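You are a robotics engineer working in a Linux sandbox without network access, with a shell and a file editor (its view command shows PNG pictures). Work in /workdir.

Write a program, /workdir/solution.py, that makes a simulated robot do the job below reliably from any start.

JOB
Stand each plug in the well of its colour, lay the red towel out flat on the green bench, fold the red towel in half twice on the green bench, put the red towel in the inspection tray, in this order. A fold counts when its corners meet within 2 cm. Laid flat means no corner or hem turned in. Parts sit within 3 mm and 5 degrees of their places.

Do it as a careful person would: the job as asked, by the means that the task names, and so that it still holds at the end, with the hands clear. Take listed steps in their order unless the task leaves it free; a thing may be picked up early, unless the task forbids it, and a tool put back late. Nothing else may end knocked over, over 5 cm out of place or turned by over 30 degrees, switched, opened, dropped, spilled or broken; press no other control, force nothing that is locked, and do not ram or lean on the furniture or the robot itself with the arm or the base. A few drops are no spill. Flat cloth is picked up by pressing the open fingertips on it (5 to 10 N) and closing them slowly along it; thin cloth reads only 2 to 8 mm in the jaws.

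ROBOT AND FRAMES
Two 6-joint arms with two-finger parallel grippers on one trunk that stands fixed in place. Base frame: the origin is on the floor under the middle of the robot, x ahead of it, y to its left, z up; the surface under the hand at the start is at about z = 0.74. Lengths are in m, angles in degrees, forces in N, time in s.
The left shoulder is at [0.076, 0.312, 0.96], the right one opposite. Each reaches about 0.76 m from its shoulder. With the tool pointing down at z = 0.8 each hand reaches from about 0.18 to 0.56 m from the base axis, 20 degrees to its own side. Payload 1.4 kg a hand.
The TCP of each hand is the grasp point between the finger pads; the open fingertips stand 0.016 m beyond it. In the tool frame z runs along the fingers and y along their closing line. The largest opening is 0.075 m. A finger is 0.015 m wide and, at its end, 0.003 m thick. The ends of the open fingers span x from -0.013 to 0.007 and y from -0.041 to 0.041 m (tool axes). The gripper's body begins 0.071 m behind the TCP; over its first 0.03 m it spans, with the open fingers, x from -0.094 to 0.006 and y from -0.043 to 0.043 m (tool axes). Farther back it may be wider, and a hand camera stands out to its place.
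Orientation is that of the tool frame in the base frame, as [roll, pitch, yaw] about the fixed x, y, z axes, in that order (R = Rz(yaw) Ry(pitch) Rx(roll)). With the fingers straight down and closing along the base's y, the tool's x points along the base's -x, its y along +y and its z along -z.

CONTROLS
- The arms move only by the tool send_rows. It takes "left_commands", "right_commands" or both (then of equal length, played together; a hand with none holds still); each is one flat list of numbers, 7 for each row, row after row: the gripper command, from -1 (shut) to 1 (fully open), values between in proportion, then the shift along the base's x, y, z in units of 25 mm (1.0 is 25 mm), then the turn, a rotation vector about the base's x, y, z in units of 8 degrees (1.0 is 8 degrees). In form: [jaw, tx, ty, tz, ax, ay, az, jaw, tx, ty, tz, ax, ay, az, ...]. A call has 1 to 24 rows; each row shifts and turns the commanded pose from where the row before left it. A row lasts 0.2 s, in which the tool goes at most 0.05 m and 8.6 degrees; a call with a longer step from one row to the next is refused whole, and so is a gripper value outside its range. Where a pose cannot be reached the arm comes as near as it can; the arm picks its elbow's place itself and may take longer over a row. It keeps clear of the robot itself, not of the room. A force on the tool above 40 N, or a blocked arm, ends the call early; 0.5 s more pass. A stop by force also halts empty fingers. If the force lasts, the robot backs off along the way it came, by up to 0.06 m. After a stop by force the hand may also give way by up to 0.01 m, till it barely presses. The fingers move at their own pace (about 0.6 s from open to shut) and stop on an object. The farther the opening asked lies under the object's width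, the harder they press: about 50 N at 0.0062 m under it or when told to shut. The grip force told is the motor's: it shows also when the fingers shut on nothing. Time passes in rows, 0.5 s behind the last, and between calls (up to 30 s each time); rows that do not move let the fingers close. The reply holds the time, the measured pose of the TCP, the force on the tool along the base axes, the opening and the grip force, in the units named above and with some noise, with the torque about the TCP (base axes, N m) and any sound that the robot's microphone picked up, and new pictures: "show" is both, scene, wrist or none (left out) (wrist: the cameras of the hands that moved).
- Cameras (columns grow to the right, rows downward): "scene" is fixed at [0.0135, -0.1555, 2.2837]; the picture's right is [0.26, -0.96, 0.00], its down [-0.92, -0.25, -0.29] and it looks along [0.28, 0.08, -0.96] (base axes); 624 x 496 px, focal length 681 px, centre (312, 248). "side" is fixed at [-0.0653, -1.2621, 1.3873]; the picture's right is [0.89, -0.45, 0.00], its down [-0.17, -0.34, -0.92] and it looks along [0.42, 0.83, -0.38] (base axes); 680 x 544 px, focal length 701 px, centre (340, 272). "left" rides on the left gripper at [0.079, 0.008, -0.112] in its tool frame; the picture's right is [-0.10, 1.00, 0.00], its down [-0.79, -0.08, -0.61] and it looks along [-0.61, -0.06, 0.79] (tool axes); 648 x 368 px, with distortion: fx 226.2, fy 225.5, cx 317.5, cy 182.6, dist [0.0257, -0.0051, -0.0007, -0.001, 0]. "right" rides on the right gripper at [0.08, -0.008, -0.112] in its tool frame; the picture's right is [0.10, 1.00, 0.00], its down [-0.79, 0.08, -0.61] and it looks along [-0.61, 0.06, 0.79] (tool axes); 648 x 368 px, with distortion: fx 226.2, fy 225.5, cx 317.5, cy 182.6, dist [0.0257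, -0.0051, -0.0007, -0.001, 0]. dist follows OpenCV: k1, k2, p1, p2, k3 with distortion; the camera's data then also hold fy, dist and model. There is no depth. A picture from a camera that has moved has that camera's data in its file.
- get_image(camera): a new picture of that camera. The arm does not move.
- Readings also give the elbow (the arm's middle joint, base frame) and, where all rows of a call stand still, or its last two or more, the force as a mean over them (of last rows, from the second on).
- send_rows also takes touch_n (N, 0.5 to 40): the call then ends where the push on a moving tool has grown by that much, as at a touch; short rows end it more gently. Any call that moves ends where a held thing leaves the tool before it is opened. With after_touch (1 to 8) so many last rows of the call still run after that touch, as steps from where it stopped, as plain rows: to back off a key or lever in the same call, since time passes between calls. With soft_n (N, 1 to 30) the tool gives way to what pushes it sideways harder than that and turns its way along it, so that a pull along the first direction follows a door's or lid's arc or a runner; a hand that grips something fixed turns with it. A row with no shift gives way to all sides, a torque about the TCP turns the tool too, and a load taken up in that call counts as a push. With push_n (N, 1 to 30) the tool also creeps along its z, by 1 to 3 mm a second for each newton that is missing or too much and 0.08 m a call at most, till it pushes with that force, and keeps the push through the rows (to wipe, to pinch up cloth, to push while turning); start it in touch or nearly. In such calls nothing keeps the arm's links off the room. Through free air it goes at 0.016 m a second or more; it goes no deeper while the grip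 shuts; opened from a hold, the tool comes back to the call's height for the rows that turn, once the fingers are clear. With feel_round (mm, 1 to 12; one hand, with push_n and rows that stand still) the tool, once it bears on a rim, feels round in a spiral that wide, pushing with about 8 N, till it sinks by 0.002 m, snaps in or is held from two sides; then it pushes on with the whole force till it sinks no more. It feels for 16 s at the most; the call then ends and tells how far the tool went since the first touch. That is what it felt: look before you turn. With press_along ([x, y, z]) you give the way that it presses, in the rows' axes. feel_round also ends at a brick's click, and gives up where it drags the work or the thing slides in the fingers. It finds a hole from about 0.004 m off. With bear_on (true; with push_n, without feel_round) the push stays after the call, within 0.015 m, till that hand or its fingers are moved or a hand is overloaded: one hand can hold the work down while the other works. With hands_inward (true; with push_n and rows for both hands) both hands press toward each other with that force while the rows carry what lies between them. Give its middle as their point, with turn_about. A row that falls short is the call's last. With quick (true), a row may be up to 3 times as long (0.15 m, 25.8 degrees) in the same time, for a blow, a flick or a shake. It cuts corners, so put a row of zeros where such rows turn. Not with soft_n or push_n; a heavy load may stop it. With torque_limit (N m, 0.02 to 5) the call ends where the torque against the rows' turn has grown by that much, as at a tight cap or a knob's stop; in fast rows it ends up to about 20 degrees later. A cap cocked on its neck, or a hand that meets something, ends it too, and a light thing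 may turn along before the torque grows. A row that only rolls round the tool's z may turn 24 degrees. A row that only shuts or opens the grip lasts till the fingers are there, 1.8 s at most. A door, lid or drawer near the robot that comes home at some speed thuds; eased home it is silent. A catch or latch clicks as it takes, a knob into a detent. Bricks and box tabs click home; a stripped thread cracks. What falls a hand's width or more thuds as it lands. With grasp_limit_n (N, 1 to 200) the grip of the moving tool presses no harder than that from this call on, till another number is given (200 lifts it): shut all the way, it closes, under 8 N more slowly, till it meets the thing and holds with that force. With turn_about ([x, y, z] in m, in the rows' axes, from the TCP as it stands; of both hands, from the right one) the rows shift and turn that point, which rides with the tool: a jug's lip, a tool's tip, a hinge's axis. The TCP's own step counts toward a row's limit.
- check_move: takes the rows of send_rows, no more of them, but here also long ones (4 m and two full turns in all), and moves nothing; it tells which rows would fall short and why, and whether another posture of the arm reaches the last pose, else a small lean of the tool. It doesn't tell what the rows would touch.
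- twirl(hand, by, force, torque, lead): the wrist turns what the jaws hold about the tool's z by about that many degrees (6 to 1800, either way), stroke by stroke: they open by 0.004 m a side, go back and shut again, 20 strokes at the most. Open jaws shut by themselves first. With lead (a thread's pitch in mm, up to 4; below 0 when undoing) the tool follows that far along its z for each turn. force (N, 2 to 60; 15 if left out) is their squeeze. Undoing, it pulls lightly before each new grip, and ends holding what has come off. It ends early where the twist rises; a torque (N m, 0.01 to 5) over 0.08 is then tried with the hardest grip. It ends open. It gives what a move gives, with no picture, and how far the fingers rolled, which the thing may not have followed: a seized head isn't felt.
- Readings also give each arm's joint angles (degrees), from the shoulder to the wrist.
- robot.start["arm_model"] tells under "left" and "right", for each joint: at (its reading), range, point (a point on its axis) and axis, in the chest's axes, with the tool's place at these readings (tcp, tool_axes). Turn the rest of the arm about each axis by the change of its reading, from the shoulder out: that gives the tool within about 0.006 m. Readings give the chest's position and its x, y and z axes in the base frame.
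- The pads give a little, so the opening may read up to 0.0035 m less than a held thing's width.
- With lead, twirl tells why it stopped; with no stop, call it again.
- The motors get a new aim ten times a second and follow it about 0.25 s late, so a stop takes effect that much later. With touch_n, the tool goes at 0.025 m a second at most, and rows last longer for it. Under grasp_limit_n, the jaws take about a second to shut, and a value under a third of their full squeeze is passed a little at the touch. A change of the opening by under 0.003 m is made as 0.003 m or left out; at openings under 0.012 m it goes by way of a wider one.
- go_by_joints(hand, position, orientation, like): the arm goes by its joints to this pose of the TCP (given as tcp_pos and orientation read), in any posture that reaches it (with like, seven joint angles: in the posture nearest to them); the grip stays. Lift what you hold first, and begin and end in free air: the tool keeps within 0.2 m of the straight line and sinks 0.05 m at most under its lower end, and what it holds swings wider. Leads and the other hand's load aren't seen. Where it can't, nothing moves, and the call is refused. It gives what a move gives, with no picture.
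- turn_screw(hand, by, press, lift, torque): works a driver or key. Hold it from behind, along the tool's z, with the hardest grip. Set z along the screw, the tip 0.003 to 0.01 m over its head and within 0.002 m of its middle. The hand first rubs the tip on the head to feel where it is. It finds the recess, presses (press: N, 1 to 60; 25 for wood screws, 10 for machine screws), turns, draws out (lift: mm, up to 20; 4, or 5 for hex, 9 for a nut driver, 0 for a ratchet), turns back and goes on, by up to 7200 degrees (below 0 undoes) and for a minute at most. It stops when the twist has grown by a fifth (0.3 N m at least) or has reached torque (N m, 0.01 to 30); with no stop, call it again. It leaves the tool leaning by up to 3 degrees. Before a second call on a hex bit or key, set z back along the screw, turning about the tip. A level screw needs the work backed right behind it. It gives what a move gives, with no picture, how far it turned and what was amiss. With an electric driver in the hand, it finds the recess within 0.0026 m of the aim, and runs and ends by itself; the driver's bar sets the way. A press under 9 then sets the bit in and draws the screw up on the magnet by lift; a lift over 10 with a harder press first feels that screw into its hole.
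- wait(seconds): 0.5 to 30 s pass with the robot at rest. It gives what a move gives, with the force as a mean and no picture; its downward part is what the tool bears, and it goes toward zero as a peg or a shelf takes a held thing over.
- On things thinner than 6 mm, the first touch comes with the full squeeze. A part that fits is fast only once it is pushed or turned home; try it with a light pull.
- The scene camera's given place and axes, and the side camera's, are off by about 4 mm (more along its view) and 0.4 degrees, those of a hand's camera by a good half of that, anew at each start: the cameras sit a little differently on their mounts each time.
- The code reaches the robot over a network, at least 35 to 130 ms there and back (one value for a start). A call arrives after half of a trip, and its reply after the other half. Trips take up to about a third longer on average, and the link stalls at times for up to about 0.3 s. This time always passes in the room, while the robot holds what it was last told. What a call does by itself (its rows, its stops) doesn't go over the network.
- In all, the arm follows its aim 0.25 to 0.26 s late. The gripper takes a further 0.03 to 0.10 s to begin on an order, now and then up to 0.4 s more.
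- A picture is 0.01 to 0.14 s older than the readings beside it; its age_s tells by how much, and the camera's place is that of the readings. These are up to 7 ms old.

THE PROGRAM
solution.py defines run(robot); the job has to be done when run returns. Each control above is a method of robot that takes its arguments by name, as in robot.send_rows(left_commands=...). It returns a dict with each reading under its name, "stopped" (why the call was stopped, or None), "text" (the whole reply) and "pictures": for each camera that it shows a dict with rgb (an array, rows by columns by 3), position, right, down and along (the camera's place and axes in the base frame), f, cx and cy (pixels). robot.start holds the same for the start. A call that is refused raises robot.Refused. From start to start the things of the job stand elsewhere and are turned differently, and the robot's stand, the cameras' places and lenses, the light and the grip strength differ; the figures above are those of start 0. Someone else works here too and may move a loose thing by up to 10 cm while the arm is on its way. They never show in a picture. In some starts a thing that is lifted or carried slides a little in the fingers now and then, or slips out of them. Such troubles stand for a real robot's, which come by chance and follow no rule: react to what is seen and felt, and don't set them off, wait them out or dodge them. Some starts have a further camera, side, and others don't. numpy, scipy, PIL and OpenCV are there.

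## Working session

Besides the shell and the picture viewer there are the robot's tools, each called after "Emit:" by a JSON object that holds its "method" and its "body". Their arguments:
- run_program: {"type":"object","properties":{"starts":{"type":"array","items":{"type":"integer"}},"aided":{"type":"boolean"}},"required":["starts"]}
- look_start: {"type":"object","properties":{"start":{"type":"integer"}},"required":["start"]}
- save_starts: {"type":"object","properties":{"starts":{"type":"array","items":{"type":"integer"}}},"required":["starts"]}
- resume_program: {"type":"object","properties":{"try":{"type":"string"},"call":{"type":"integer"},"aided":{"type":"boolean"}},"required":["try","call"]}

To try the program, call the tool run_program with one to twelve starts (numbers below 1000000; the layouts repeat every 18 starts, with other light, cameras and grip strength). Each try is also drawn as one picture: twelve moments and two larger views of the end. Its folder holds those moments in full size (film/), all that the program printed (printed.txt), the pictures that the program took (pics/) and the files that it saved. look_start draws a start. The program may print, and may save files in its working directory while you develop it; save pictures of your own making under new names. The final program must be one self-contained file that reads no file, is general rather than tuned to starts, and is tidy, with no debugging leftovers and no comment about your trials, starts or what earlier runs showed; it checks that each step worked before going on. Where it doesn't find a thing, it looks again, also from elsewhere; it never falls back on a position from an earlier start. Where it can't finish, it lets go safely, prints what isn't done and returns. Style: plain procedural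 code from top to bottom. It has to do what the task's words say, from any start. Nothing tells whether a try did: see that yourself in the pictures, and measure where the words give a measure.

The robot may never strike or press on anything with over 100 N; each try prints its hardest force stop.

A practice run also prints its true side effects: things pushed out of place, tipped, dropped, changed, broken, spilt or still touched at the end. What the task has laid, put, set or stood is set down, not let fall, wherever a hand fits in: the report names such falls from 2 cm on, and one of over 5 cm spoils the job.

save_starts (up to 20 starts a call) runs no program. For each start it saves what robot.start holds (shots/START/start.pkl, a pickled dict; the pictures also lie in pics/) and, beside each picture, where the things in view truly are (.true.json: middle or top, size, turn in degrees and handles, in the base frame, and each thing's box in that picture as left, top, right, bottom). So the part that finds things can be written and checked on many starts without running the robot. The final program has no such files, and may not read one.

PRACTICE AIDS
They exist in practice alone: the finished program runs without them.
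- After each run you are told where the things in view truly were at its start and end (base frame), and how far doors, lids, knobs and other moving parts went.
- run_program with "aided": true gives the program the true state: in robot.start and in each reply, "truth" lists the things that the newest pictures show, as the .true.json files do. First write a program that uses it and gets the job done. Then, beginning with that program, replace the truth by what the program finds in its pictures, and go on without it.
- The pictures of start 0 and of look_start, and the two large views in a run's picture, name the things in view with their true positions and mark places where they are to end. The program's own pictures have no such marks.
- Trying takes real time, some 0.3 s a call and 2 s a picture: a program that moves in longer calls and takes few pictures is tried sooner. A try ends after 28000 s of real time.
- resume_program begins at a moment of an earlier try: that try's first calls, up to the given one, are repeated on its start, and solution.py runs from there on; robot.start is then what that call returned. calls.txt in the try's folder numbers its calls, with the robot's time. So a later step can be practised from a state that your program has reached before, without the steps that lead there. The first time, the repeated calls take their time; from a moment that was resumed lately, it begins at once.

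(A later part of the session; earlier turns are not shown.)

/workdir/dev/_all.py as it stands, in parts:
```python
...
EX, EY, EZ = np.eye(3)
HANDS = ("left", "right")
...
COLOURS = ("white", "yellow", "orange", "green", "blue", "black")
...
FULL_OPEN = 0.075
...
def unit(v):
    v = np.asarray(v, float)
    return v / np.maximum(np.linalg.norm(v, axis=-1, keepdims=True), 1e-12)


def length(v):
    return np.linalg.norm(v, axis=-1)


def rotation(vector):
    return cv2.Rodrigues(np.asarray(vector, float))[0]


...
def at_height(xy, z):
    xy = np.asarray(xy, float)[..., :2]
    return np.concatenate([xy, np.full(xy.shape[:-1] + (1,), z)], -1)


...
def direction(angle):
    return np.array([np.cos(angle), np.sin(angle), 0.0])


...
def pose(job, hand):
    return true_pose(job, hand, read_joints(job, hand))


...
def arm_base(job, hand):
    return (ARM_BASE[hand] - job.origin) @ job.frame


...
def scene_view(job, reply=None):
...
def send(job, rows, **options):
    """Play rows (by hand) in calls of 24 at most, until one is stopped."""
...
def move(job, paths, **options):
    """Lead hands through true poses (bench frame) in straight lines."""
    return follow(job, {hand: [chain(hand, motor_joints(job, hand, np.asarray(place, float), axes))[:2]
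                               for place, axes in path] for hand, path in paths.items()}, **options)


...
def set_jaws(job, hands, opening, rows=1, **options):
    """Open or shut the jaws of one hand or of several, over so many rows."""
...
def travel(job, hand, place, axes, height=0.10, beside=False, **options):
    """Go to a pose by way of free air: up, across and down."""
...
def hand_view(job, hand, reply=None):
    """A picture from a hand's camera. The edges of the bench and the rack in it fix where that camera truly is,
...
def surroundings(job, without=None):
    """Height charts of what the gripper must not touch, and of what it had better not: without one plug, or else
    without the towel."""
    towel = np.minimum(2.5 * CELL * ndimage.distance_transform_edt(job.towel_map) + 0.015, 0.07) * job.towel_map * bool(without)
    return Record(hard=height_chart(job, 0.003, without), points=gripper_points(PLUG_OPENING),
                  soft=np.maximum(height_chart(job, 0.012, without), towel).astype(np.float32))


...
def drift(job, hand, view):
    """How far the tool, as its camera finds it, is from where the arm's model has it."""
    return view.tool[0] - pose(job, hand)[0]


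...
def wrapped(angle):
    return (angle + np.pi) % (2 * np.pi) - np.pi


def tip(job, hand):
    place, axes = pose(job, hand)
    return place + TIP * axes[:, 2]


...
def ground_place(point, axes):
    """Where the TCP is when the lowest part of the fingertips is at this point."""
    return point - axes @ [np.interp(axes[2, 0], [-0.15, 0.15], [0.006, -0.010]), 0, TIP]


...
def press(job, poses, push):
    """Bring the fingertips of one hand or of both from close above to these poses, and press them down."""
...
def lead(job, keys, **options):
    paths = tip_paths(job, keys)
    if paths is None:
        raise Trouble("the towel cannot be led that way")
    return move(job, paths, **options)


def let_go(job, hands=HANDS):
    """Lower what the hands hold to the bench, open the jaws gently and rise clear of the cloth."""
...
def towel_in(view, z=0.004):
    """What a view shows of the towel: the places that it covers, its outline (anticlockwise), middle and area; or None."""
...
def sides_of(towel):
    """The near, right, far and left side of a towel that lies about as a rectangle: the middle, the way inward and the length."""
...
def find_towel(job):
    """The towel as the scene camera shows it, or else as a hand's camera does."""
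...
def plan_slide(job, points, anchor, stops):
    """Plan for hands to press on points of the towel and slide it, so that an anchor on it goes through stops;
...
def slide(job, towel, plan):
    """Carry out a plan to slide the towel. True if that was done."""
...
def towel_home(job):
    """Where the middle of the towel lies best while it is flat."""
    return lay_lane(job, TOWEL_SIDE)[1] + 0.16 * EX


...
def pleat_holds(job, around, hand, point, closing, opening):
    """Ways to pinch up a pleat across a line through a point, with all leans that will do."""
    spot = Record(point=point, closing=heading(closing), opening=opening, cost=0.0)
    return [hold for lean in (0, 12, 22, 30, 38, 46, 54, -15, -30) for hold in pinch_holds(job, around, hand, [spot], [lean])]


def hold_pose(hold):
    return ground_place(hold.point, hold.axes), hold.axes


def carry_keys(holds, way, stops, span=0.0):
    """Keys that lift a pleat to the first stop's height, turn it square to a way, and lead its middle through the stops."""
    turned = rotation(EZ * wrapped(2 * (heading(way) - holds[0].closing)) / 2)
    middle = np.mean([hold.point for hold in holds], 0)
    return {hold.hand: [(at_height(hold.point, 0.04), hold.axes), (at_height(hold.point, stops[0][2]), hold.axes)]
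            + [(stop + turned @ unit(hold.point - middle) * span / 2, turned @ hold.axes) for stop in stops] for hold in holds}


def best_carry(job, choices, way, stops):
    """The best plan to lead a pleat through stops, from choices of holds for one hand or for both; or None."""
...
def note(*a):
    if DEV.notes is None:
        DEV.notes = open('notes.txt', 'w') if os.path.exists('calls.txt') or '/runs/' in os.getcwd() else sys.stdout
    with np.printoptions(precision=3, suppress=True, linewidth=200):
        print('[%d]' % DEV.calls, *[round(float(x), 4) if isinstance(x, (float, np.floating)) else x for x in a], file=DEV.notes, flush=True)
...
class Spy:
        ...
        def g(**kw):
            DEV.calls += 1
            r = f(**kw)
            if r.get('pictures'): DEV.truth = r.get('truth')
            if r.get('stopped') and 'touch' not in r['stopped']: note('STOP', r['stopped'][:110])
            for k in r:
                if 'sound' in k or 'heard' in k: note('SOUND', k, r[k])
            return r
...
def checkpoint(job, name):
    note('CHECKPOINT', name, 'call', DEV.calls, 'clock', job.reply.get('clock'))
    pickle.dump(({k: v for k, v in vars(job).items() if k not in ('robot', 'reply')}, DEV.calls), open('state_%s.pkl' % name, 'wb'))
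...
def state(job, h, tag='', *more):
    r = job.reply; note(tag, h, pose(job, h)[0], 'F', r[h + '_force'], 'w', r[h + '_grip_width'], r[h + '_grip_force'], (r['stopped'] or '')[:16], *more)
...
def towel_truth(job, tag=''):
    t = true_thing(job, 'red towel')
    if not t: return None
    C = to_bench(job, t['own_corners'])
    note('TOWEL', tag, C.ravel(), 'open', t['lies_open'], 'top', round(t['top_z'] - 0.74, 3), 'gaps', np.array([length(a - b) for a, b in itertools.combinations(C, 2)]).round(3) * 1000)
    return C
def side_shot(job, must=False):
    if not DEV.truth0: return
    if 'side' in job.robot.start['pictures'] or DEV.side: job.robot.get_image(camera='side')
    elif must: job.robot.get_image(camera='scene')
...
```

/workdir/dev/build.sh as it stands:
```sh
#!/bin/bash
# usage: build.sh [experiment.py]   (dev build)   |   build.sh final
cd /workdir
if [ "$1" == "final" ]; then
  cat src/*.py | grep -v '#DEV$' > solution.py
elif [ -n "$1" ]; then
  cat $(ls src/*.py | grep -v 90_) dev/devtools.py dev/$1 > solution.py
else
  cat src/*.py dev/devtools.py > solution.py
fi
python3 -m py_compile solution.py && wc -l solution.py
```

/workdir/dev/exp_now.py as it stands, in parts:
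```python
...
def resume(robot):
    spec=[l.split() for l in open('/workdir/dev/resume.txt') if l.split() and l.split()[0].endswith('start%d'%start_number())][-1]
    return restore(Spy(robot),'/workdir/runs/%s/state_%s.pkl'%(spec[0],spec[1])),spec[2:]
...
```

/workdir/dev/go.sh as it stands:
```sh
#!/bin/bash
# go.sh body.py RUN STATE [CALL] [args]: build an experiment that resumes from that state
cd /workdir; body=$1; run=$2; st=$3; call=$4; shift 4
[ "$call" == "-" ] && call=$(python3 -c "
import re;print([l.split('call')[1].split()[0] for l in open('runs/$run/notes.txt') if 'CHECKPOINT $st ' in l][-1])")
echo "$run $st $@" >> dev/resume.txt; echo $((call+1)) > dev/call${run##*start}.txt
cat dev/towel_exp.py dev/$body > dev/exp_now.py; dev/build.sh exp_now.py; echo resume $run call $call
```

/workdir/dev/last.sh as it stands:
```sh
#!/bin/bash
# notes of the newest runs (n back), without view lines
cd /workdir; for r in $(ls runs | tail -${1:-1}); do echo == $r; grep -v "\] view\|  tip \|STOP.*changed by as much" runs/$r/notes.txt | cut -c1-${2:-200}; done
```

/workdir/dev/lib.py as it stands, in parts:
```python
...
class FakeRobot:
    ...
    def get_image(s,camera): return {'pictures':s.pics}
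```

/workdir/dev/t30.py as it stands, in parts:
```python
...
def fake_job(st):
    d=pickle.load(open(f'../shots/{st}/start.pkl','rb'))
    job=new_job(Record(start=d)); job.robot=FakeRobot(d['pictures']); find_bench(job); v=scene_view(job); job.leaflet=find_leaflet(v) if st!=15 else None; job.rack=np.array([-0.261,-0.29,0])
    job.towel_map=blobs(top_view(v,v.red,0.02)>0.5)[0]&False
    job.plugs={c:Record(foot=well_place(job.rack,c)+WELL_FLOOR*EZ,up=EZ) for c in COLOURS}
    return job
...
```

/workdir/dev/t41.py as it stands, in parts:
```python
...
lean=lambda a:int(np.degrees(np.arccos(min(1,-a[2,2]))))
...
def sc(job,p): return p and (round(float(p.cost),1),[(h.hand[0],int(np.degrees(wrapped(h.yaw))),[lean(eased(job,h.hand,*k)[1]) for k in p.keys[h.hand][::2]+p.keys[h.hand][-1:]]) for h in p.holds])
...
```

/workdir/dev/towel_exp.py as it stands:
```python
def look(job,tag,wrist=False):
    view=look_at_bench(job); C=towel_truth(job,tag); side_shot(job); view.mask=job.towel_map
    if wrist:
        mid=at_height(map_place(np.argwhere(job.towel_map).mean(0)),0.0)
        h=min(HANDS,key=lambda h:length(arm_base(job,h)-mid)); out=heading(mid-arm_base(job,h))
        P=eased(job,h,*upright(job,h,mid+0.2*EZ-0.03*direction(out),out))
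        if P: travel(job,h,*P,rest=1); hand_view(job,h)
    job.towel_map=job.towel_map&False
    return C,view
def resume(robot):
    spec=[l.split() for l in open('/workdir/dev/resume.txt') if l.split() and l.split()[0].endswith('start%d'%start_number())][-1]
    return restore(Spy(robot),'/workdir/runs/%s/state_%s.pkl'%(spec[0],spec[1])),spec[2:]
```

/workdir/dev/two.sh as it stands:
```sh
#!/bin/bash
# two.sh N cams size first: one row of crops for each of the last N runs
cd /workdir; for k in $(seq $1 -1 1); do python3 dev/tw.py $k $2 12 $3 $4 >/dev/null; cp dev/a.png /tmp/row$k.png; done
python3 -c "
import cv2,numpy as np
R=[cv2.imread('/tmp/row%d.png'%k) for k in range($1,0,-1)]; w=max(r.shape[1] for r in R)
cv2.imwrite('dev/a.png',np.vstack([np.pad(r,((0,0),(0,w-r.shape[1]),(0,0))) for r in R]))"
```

```bash
cd /workdir; cat > dev/t13_body.py <<'E'
def shots(job,tag,wrist=False):
    side_shot(job,True); towel_truth(job,tag)
    if wrist: [job.robot.get_image(camera=h) for h in HANDS]
def run(robot):
    job,args=resume(robot); A=dict(a.split('=') for a in args); g=lambda k,d: float(A.get(k,d))
    towel=towel_in(scene_view(job)); around=surroundings(job); near,right,far,left=sides_of(towel)
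    op=g('op',40)/1000; take=g('take',28)/1000; push=g('push',8); way=unit(near.tip-far.tip); across=np.cross(way,EZ)*-1
    across=across*np.sign(across[1]); insets=g('inl',14)/1000,-g('inr',20)/1000
    pts=[far.tip+(take-op/2)*way+across*(sg*far.span/2-i) for sg,i in zip((1,-1),insets)]
    choices=list(itertools.product(*(pleat_holds(job,around,h,p,way,op) for h,p in zip(HANDS,pts))))
    mid=(pts[0]+pts[1])/2+(op/2)*way; total=length(near.tip-far.tip)-take-g('short',20)/1000; H=g('H',110)/1000
    stops=[at_height(mid+total*(1-np.cos(a))/2*way,0.014+H*np.sin(a)) for a in np.radians([25,50,70,90,110,130,155,180])]
    plan=best_carry(job,choices,way,stops)
    note('plan',plan.cost,[(h.point,round(np.degrees(wrapped(h.yaw))),h.axes[:,2]) for h in plan.holds],stops[-1])
    poses={}
    for hold in plan.holds:
        place,axes=hold_pose(hold); axes=rotation(np.cross(way,EZ)*g('dip',0.07))@axes; place=ground_place(hold.point,axes); job.arms[hold.hand].opening=op
        travel(job,hold.hand,place+0.06*EZ+0.045*unit(place-mid)*[0,1,0],axes,beside=bool(poses),rest=1)
        poses[hold.hand]=place-at_height(drift(job,hold.hand,hand_view(job,hold.hand)),0.0),axes
    press(job,poses,push)
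    widths=np.r_[np.arange(op,0.008,-g('step',6)/1000),0,0]
    send(job,{h:[[2*w/FULL_OPEN-1,*job.frame@way*g('creep',0.5)*-c/0.025,0,0,0] for w,c in zip(widths[1:],np.diff(widths))] for h in HANDS},push_n=push,press_along=[0,0,-1])
    set_jaws(job,HANDS,0.0,grasp_limit_n=g('grip',40)); [state(job,h,'shut') for h in HANDS]
    for hold in plan.holds: hold.point=tip(job,hold.hand)
    shots(job,'shut',True)
    span=length(plan.holds[0].point-plan.holds[1].point)+g('extra',0)/1000
    keys=carry_keys(plan.holds,way,stops,span)
    lead(job,{h:keys[h][2:6] for h in HANDS},speed=0.08,rest=1); [state(job,h,'top') for h in HANDS]; shots(job,'top')
    lead(job,{h:keys[h][6:] for h in HANDS},speed=0.08,rest=1); [state(job,h,'laid') for h in HANDS]; shots(job,'laid')
    set_jaws(job,HANDS,0.025,rows=2); ends={h:pose(job,h) for h in HANDS}
    move(job,{h:[(p+g('wipe',15)/1000*way+r*EZ,a) for r in (0.005,0.10)] for h,(p,a) in ends.items()},speed=0.06); shots(job,'end')
E
dev/go.sh t13_body.py 039_start5 f2 420 short=30
```

```text
2427 solution.py
resume 039_start5 call 420
```

Emit:
{"method": "resume_program", "body": {"try": "039_start5", "call": 420, "aided": true}}

```text
start 5: the program crashed; ended at 693 s after 2 calls; force stops 0; side effects: none; picture: runs/048_start5/film.png
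truly, at the start (base frame, m): white setting plug middle [0.359, 0.187, 0.768], turned -33.0 degrees; yellow setting plug middle [0.316, 0.2, 0.768], turned -112.0 degrees; orange setting plug middle [0.542, 0.149, 0.768], turned 27.0 degrees; green setting plug middle [0.463, 0.13, 0.768], turned -95.0 degrees; blue setting plug middle [0.477, 0.247, 0.768], turned -91.0 degrees; black setting plug middle [0.356, 0.131, 0.768], turned -125.0 degrees; red towel middle [0.462, -0.087, 0.76], its own corners [[0.484, -0.096, 0.741], [0.523, -0.2, 0.755], [0.392, -0.033, 0.741], [0.467, 0.024, 0.741]], 21% lying open; green bench top [0.598, -0.18, 0.74], turned -90.0 degrees; inspection tray top [0.497, -0.47, 0.744], turned -90.0 degrees; inspection tray middle [0.458, -0.47, 0.752], turned -90.0 degrees
truly, at the end (base frame, m): white setting plug middle [0.344, -0.368, 0.776], turned -136.0 degrees; yellow setting plug middle [0.344, -0.408, 0.776], turned -105.0 degrees; orange setting plug middle [0.344, -0.448, 0.776], turned -92.0 degrees; green setting plug middle [0.344, -0.488, 0.776], turned 58.0 degrees; blue setting plug middle [0.344, -0.528, 0.776], turned 134.0 degrees; black setting plug middle [0.344, -0.568, 0.776], turned -46.0 degrees; red towel middle [0.428, 0.005, 0.742], its own corners [[0.602, -0.087, 0.746], [0.603, -0.079, 0.741], [0.248, -0.071, 0.741], [0.251, -0.078, 0.741]], 50% lying open; green bench top [0.598, -0.18, 0.74], turned -90.0 degrees; inspection tray top [0.497, -0.47, 0.744], turned -90.0 degrees; inspection tray middle [0.458, -0.47, 0.752], turned -90.0 degrees
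Traceback (most recent call last):
  File "solution.py", line 2410, in run
    note('plan',plan.cost,[(h.point,round(np.degrees(wrapped(h.yaw))),h.axes[:,2]) for h in plan.holds],stops[-1])
                ^^^^^^^^^
AttributeError: 'NoneType' object has no attribute 'cost'
```

```bash
cd /workdir; dev/last.sh 2 200; dev/two.sh 2 side 300 0
```

```text
== 047_start5
[422] plan 8.7131 [(array([-0.176,  0.254,  0.   ]), 88, array([-0.015, -0.5  , -0.866])), (array([-0.181,  0.122,  0.   ]), 88, array([ 0.015,  0.5  , -0.866]))]
[436] shut left [-0.17   0.241  0.019] F [-1.2, 2.5, 10.3] w 0.0031 35.6 
[436] shut right [-0.174  0.127  0.018] F [-1.5, -1.3, 9.9] w 0.0037 37.7 
[437] TOWEL shut [-0.014  0.093  0.006 -0.013  0.101  0.001 -0.319  0.104  0.001 -0.292  0.096  0.001] open 0.41 top 0.031 gaps [  9. 305. 278. 306. 279.  28.]
[439] hang left [-0.31   0.252  0.197] F [2.9, -2.5, 0.7] w 0.0031 35.3 
[439] hang right [-0.32   0.125  0.205] F [2.0, 0.7, 0.5] w 0.0037 37.3 
[440] TOWEL hang [-0.288  0.097  0.032 -0.317  0.101  0.026 -0.322  0.105  0.039 -0.322  0.102  0.06 ] open 0.08 top 0.211 gaps [30. 36. 44. 14. 34. 21.]
[443] TOWEL laid [-0.208  0.089  0.001 -0.225  0.102  0.001 -0.213  0.098  0.003 -0.19   0.092  0.003] open 0.23 top 0.032 gaps [21. 10. 18. 13. 36. 24.]
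[446] TOWEL end [-0.194  0.089  0.001 -0.211  0.102  0.001 -0.199  0.098  0.004 -0.177  0.092  0.003] open 0.26 top 0.029 gaps [21. 11. 17. 13. 35. 23.]
== 048_start5grep: runs/048_start5/notes.txt: No such file or directory
```

View /workdir/dev/a.png

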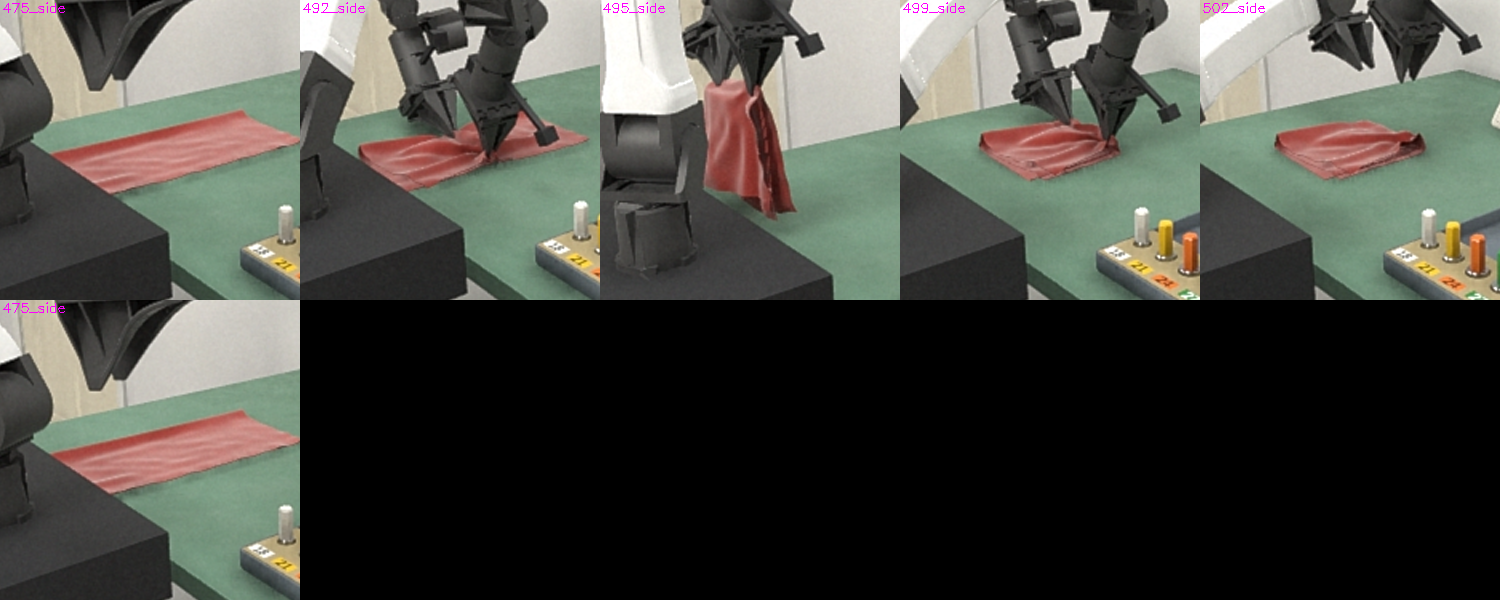

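```bash
cd /workdir/dev; cat > t43.py <<'E'
from t41 import *
def corner_plan(job,mid,yaw,rev,verbose=False,op=0.04,take=0.028,insets=(0.014,0.020)):
    around=surroundings(job); way=direction(yaw)*(1 if rev else -1); end=mid-0.176*way; across=direction(yaw+np.pi/2)
    pts=[end+(take-op/2)*way+across*sg*(0.088-i) for sg,i in zip((1,-1),insets)]
    hs=[pleat_holds(job,around,h,p,way,op) for h,p in zip(HANDS,pts)]
    if verbose: print([[(int(np.degrees(wrapped(x.yaw))),lean(x.axes),round(float(x.cost),1)) for x in h] for h in hs])
    m=(pts[0]+pts[1])/2+op/2*way; total=0.352-take-0.03
    stops=[at_height(m+total*(1-np.cos(a))/2*way,0.014+0.11*np.sin(a)) for a in np.radians([25,50,70,90,110,130,155,180])]
    return best_carry(job,list(itertools.product(*hs)),way,stops)
if __name__=='__main__':
  for st in map(int,sys.argv[1:]):
    job=fake_job(st); job.seated=set(COLOURS); H=towel_home(job); print(st,H,job.leaflet.foot,[arm_base(job,h)[:2] for h in HANDS])
    for dx in (-0.015,0.0):
      for yaw in (0,):
        for rev in (0,1): print('  ',dx,yaw,rev,sc(job,corner_plan(job,H+dx*EX,np.radians(yaw),rev,dx==0)))
E
timeout 500 python3 t43.py 5 0 6 | cut -c1-420
```

```text
5 [-0.155  0.187  0.   ] [ 0.103 -0.082  0.   ] [array([-0.533,  0.487]), array([-0.537, -0.113])]
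   -0.015 0 0 None
   -0.015 0 1 None
[[], []]
   0.0 0 0 None
[[(-90, 0, 0.2), (-90, 11, 0.8), (-90, 21, 2.0), (-90, 29, 3.4), (-90, 38, 5.2), (-90, 46, 7.4), (-90, 14, 1.0), (-90, 29, 4.4)], [(90, 0, 0.2), (90, 11, 0.8), (90, 21, 2.0), (90, 29, 3.4), (90, 38, 5.2), (90, 46, 7.4), (90, 14, 1.0), (90, 29, 4.7)]]
   0.0 0 1 (11.1, [('l', -90, [38, 38, 38, 38, 39, 39]), ('r', 90, [38, 38, 38, 38, 39, 41])])
0 [-0.155  0.06   0.   ] [ 0.103 -0.043  0.   ] [array([-0.481,  0.33 ]), array([-0.484, -0.27 ])]
   -0.015 0 0 (9.1, [('l', -90, [29, 29, 29, 29, 29, 29]), ('r', 90, [38, 38, 38, 38, 38, 38])])
   -0.015 0 1 None
[[(90, 0, 8.4), (-90, 21, 9.1), (-90, 29, 8.7), (-90, 38, 5.5), (-90, 46, 7.7), (90, 14, 6.7), (90, 29, 3.8)], [(90, 38, 10.4), (-90, 29, 5.1)]]
   0.0 0 0 (14.5, [('l', 90, [29, 29, 29, 29, 29, 29]), ('r', 90, [39, 38, 38, 38, 38, 38])])
[[], []]
   0.0 0 1 None
6 [-0.12   0.076  0.   ] [0.101 0.006 0.   ] [array([-0.432,  0.376]), array([-0.434, -0.224])]
   -0.015 0 0 (9.5, [('l', -90, [29, 29, 29, 29, 29, 30]), ('r', 90, [38, 38, 38, 38, 38, 38])])
   -0.015 0 1 None
[[(90, 0, 10.3), (-90, 21, 9.6), (-90, 29, 5.6), (-90, 38, 7.5), (-90, 46, 9.9), (90, 14, 5.3)], [(-90, 0, 8.5), (90, 21, 8.9), (90, 29, 3.6), (90, 38, 5.4), (-90, 14, 8.0), (-90, 29, 4.8)]]
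   0.0 0 0 (11.0, [('l', -90, [29, 29, 29, 29, 29, 29]), ('r', 90, [38, 38, 38, 38, 38, 38])])
[[], []]
   0.0 0 1 None
```

```bash
cd /workdir; python3 - <<'E'
p='dev/t13_body.py'; s=open(p).read()
s=s.replace("""    towel=towel_in(scene_view(job)); around=surroundings(job); near,right,far,left=sides_of(towel)
""","""    towel=towel_in(scene_view(job)); around=surroundings(job)
    if g('slide',0):
        slide(job,towel,plan_slide(job,{'left':towel.middle},towel.middle,[(towel.middle+g('slide',0)/1000*EX,0.0)])); let_go(job); towel=find_towel(job); checkpoint(job,'c0')
    near,right,far,left=sides_of(towel)
    if g('rev',0): near,far=far,near
""")
open(p,'w').write(s)
E
dev/go.sh t13_body.py 039_start5 f2 420 short=30 slide=18 rev=1 inl=10 inr=16
```

```text
2431 solution.py
resume 039_start5 call 420
```

Emit:
{"method": "resume_program", "body": {"try": "039_start5", "call": 420, "aided": true}}

```text
start 5: the program crashed; ended at 711 s after 15 calls; force stops 0; side effects: none; picture: runs/049_start5/film.png
truly, at the start (base frame, m): white setting plug middle [0.359, 0.187, 0.768], turned -33.0 degrees; yellow setting plug middle [0.316, 0.2, 0.768], turned -112.0 degrees; orange setting plug middle [0.542, 0.149, 0.768], turned 27.0 degrees; green setting plug middle [0.463, 0.13, 0.768], turned -95.0 degrees; blue setting plug middle [0.477, 0.247, 0.768], turned -91.0 degrees; black setting plug middle [0.356, 0.131, 0.768], turned -125.0 degrees; red towel middle [0.462, -0.087, 0.76], its own corners [[0.484, -0.096, 0.741], [0.523, -0.2, 0.755], [0.392, -0.033, 0.741], [0.467, 0.024, 0.741]], 21% lying open; green bench top [0.598, -0.18, 0.74], turned -90.0 degrees; inspection tray top [0.497, -0.47, 0.744], turned -90.0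 degrees; inspection tray middle [0.458, -0.47, 0.752], turned -90.0 degrees
truly, at the end (base frame, m): white setting plug middle [0.344, -0.368, 0.776], turned -136.0 degrees; yellow setting plug middle [0.344, -0.408, 0.776], turned -105.0 degrees; orange setting plug middle [0.344, -0.448, 0.776], turned -92.0 degrees; green setting plug middle [0.344, -0.488, 0.776], turned 58.0 degrees; blue setting plug middle [0.344, -0.528, 0.776], turned 134.0 degrees; black setting plug middle [0.344, -0.568, 0.776], turned -46.0 degrees; red towel middle [0.433, 0.006, 0.742], its own corners [[0.604, -0.088, 0.746], [0.605, -0.08, 0.741], [0.253, -0.066, 0.741], [0.255, -0.073, 0.741]], 50% lying open; green bench top [0.598, -0.18, 0.74], turned -90.0 degrees; inspection tray top [0.497, -0.47, 0.744], turned -90.0 degrees; inspection tray middle [0.458, -0.47, 0.752], turned -90.0 degrees
Traceback (most recent call last):
  File "solution.py", line 2414, in run
    note('plan',plan.cost,[(h.point,round(np.degrees(wrapped(h.yaw))),h.axes[:,2]) for h in plan.holds],stops[-1])
                ^^^^^^^^^
AttributeError: 'NoneType' object has no attribute 'cost'
```

```bash
cd /workdir; dev/last.sh 1 220; python3 dev/tw.py 1 side,left,right 6 250 3
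```

```text
== 049_start5
[425]   wrong 0.0
[428] slide 0.5236 {'left': np.float64(0.002992862598209925)}
[429] slid left [-0.161  0.188  0.022] F [2.0, -2.5, 7.0] w 0.0704 0.1 
[434] TOWEL look [ 0.006  0.092  0.006  0.007  0.1    0.001 -0.345  0.114  0.001 -0.343  0.107  0.001] open 0.5 top 0.015 gaps [  9. 352. 349. 352. 350.   7.]
[435] CHECKPOINT c0 call 435 clock 710.4Traceback (most recent call last):
  File "/workdir/dev/tw.py", line 15, in <module>
    cols=min(cols,len(ims)); out=np.zeros((-(-len(ims)//cols)*S,cols*S,3),np.uint8)
                                             ~~~~~~~~~^^~~~~
ZeroDivisionError: integer division or modulo by zero
```

View /workdir/dev/a.png

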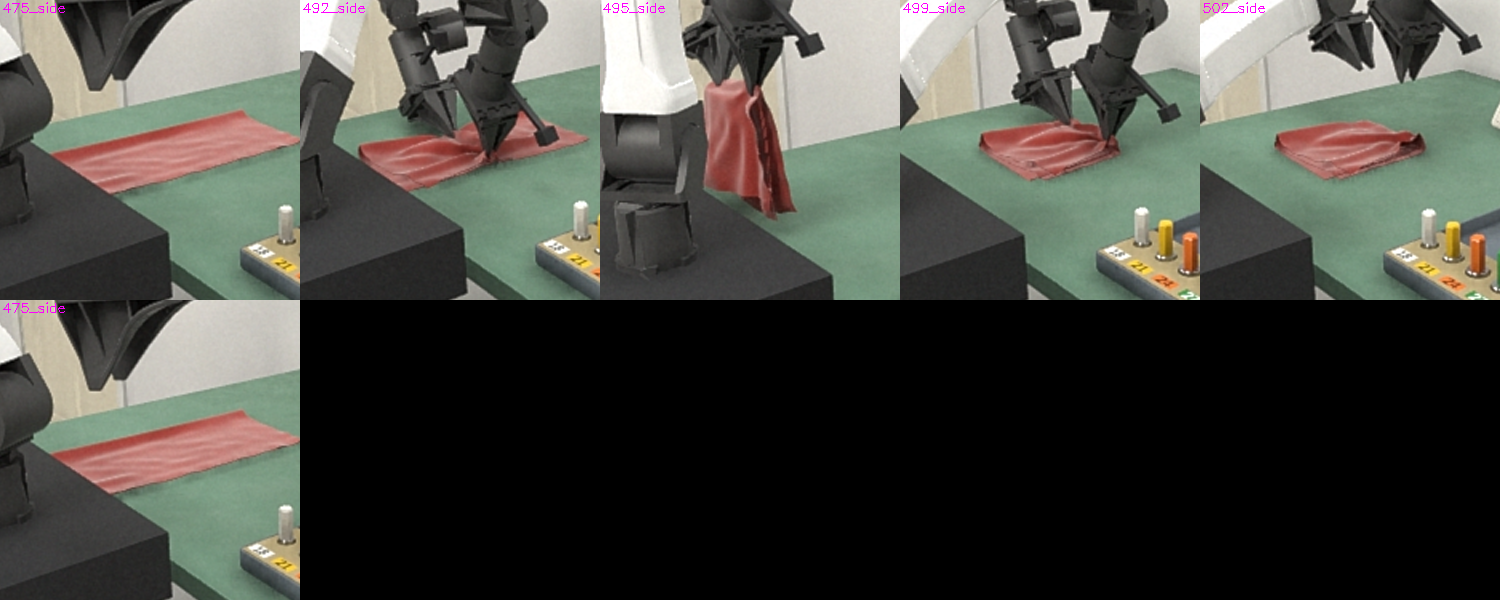

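```bash
cd /workdir; wc -l src/*; cat dev/go.sh dev/build.sh; cat dev/t13_body.py
```

```text
    74 src/00_head.py
   136 src/10_geometry.py
   102 src/20_arm.py
   205 src/30_views.py
   225 src/40_motion.py
   199 src/50_calibrate.py
   181 src/55_handles.py
   118 src/60_plugs.py
   279 src/62_plug_moves.py
   178 src/70_cloth_moves.py
   134 src/72_outline.py
   190 src/74_spread.py
   120 src/75_slide.py
   166 src/76_fold.py
  2307 total
#!/bin/bash
# go.sh body.py RUN STATE [CALL] [args]: build an experiment that resumes from that state
cd /workdir; body=$1; run=$2; st=$3; call=$4; shift 4
[ "$call" == "-" ] && call=$(python3 -c "
import re;print([l.split('call')[1].split()[0] for l in open('runs/$run/notes.txt') if 'CHECKPOINT $st ' in l][-1])")
echo "$run $st $@" >> dev/resume.txt; echo $((call+1)) > dev/call${run##*start}.txt
cat dev/towel_exp.py dev/$body > dev/exp_now.py; dev/build.sh exp_now.py; echo resume $run call $call
#!/bin/bash
# usage: build.sh [experiment.py]   (dev build)   |   build.sh final
cd /workdir
if [ "$1" == "final" ]; then
  cat src/*.py | grep -v '#DEV$' > solution.py
elif [ -n "$1" ]; then
  cat $(ls src/*.py | grep -v 90_) dev/devtools.py dev/$1 > solution.py
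else
  cat src/*.py dev/devtools.py > solution.py
fi
python3 -m py_compile solution.py && wc -l solution.py
def shots(job,tag,wrist=False):
    side_shot(job,True); towel_truth(job,tag)
    if wrist: [job.robot.get_image(camera=h) for h in HANDS]
def run(robot):
    job,args=resume(robot); A=dict(a.split('=') for a in args); g=lambda k,d: float(A.get(k,d))
    towel=towel_in(scene_view(job)); around=surroundings(job)
    if g('slide',0):
        slide(job,towel,plan_slide(job,{'left':towel.middle},towel.middle,[(towel.middle+g('slide',0)/1000*EX,0.0)])); let_go(job); towel=find_towel(job); checkpoint(job,'c0')
    near,right,far,left=sides_of(towel)
    if g('rev',0): near,far=far,near
    op=g('op',40)/1000; take=g('take',28)/1000; push=g('push',8); way=unit(near.tip-far.tip); across=np.cross(way,EZ)*-1
    across=across*np.sign(across[1]); insets=g('inl',14)/1000,-g('inr',20)/1000
    pts=[far.tip+(take-op/2)*way+across*(sg*far.span/2-i) for sg,i in zip((1,-1),insets)]
    choices=list(itertools.product(*(pleat_holds(job,around,h,p,way,op) for h,p in zip(HANDS,pts))))
    mid=(pts[0]+pts[1])/2+(op/2)*way; total=length(near.tip-far.tip)-take-g('short',20)/1000; H=g('H',110)/1000
    stops=[at_height(mid+total*(1-np.cos(a))/2*way,0.014+H*np.sin(a)) for a in np.radians([25,50,70,90,110,130,155,180])]
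    plan=best_carry(job,choices,way,stops)
    note('plan',plan.cost,[(h.point,round(np.degrees(wrapped(h.yaw))),h.axes[:,2]) for h in plan.holds],stops[-1])
    poses={}
    for hold in plan.holds:
        place,axes=hold_pose(hold); axes=rotation(np.cross(way,EZ)*g('dip',0.07))@axes; place=ground_place(hold.point,axes); job.arms[hold.hand].opening=op
        travel(job,hold.hand,place+0.06*EZ+0.045*unit(place-mid)*[0,1,0],axes,beside=bool(poses),rest=1)
        poses[hold.hand]=place-at_height(drift(job,hold.hand,hand_view(job,hold.hand)),0.0),axes
    press(job,poses,push)
    widths=np.r_[np.arange(op,0.008,-g('step',6)/1000),0,0]
    send(job,{h:[[2*w/FULL_OPEN-1,*job.frame@way*g('creep',0.5)*-c/0.025,0,0,0] for w,c in zip(widths[1:],np.diff(widths))] for h in HANDS},push_n=push,press_along=[0,0,-1])
    set_jaws(job,HANDS,0.0,grasp_limit_n=g('grip',40)); [state(job,h,'shut') for h in HANDS]
    for hold in plan.holds: hold.point=tip(job,hold.hand)
    shots(job,'shut',True)
    span=length(plan.holds[0].point-plan.holds[1].point)+g('extra',0)/1000
    keys=carry_keys(plan.holds,way,stops,span)
    lead(job,{h:keys[h][2:6] for h in HANDS},speed=0.08,rest=1); [state(job,h,'top') for h in HANDS]; shots(job,'top')
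    lead(job,{h:keys[h][6:] for h in HANDS},speed=0.08,rest=1); [state(job,h,'laid') for h in HANDS]; shots(job,'laid')
    set_jaws(job,HANDS,0.025,rows=2); ends={h:pose(job,h) for h in HANDS}
    move(job,{h:[(p+g('wipe',15)/1000*way+r*EZ,a) for r in (0.005,0.10)] for h,(p,a) in ends.items()},speed=0.06); shots(job,'end')
```

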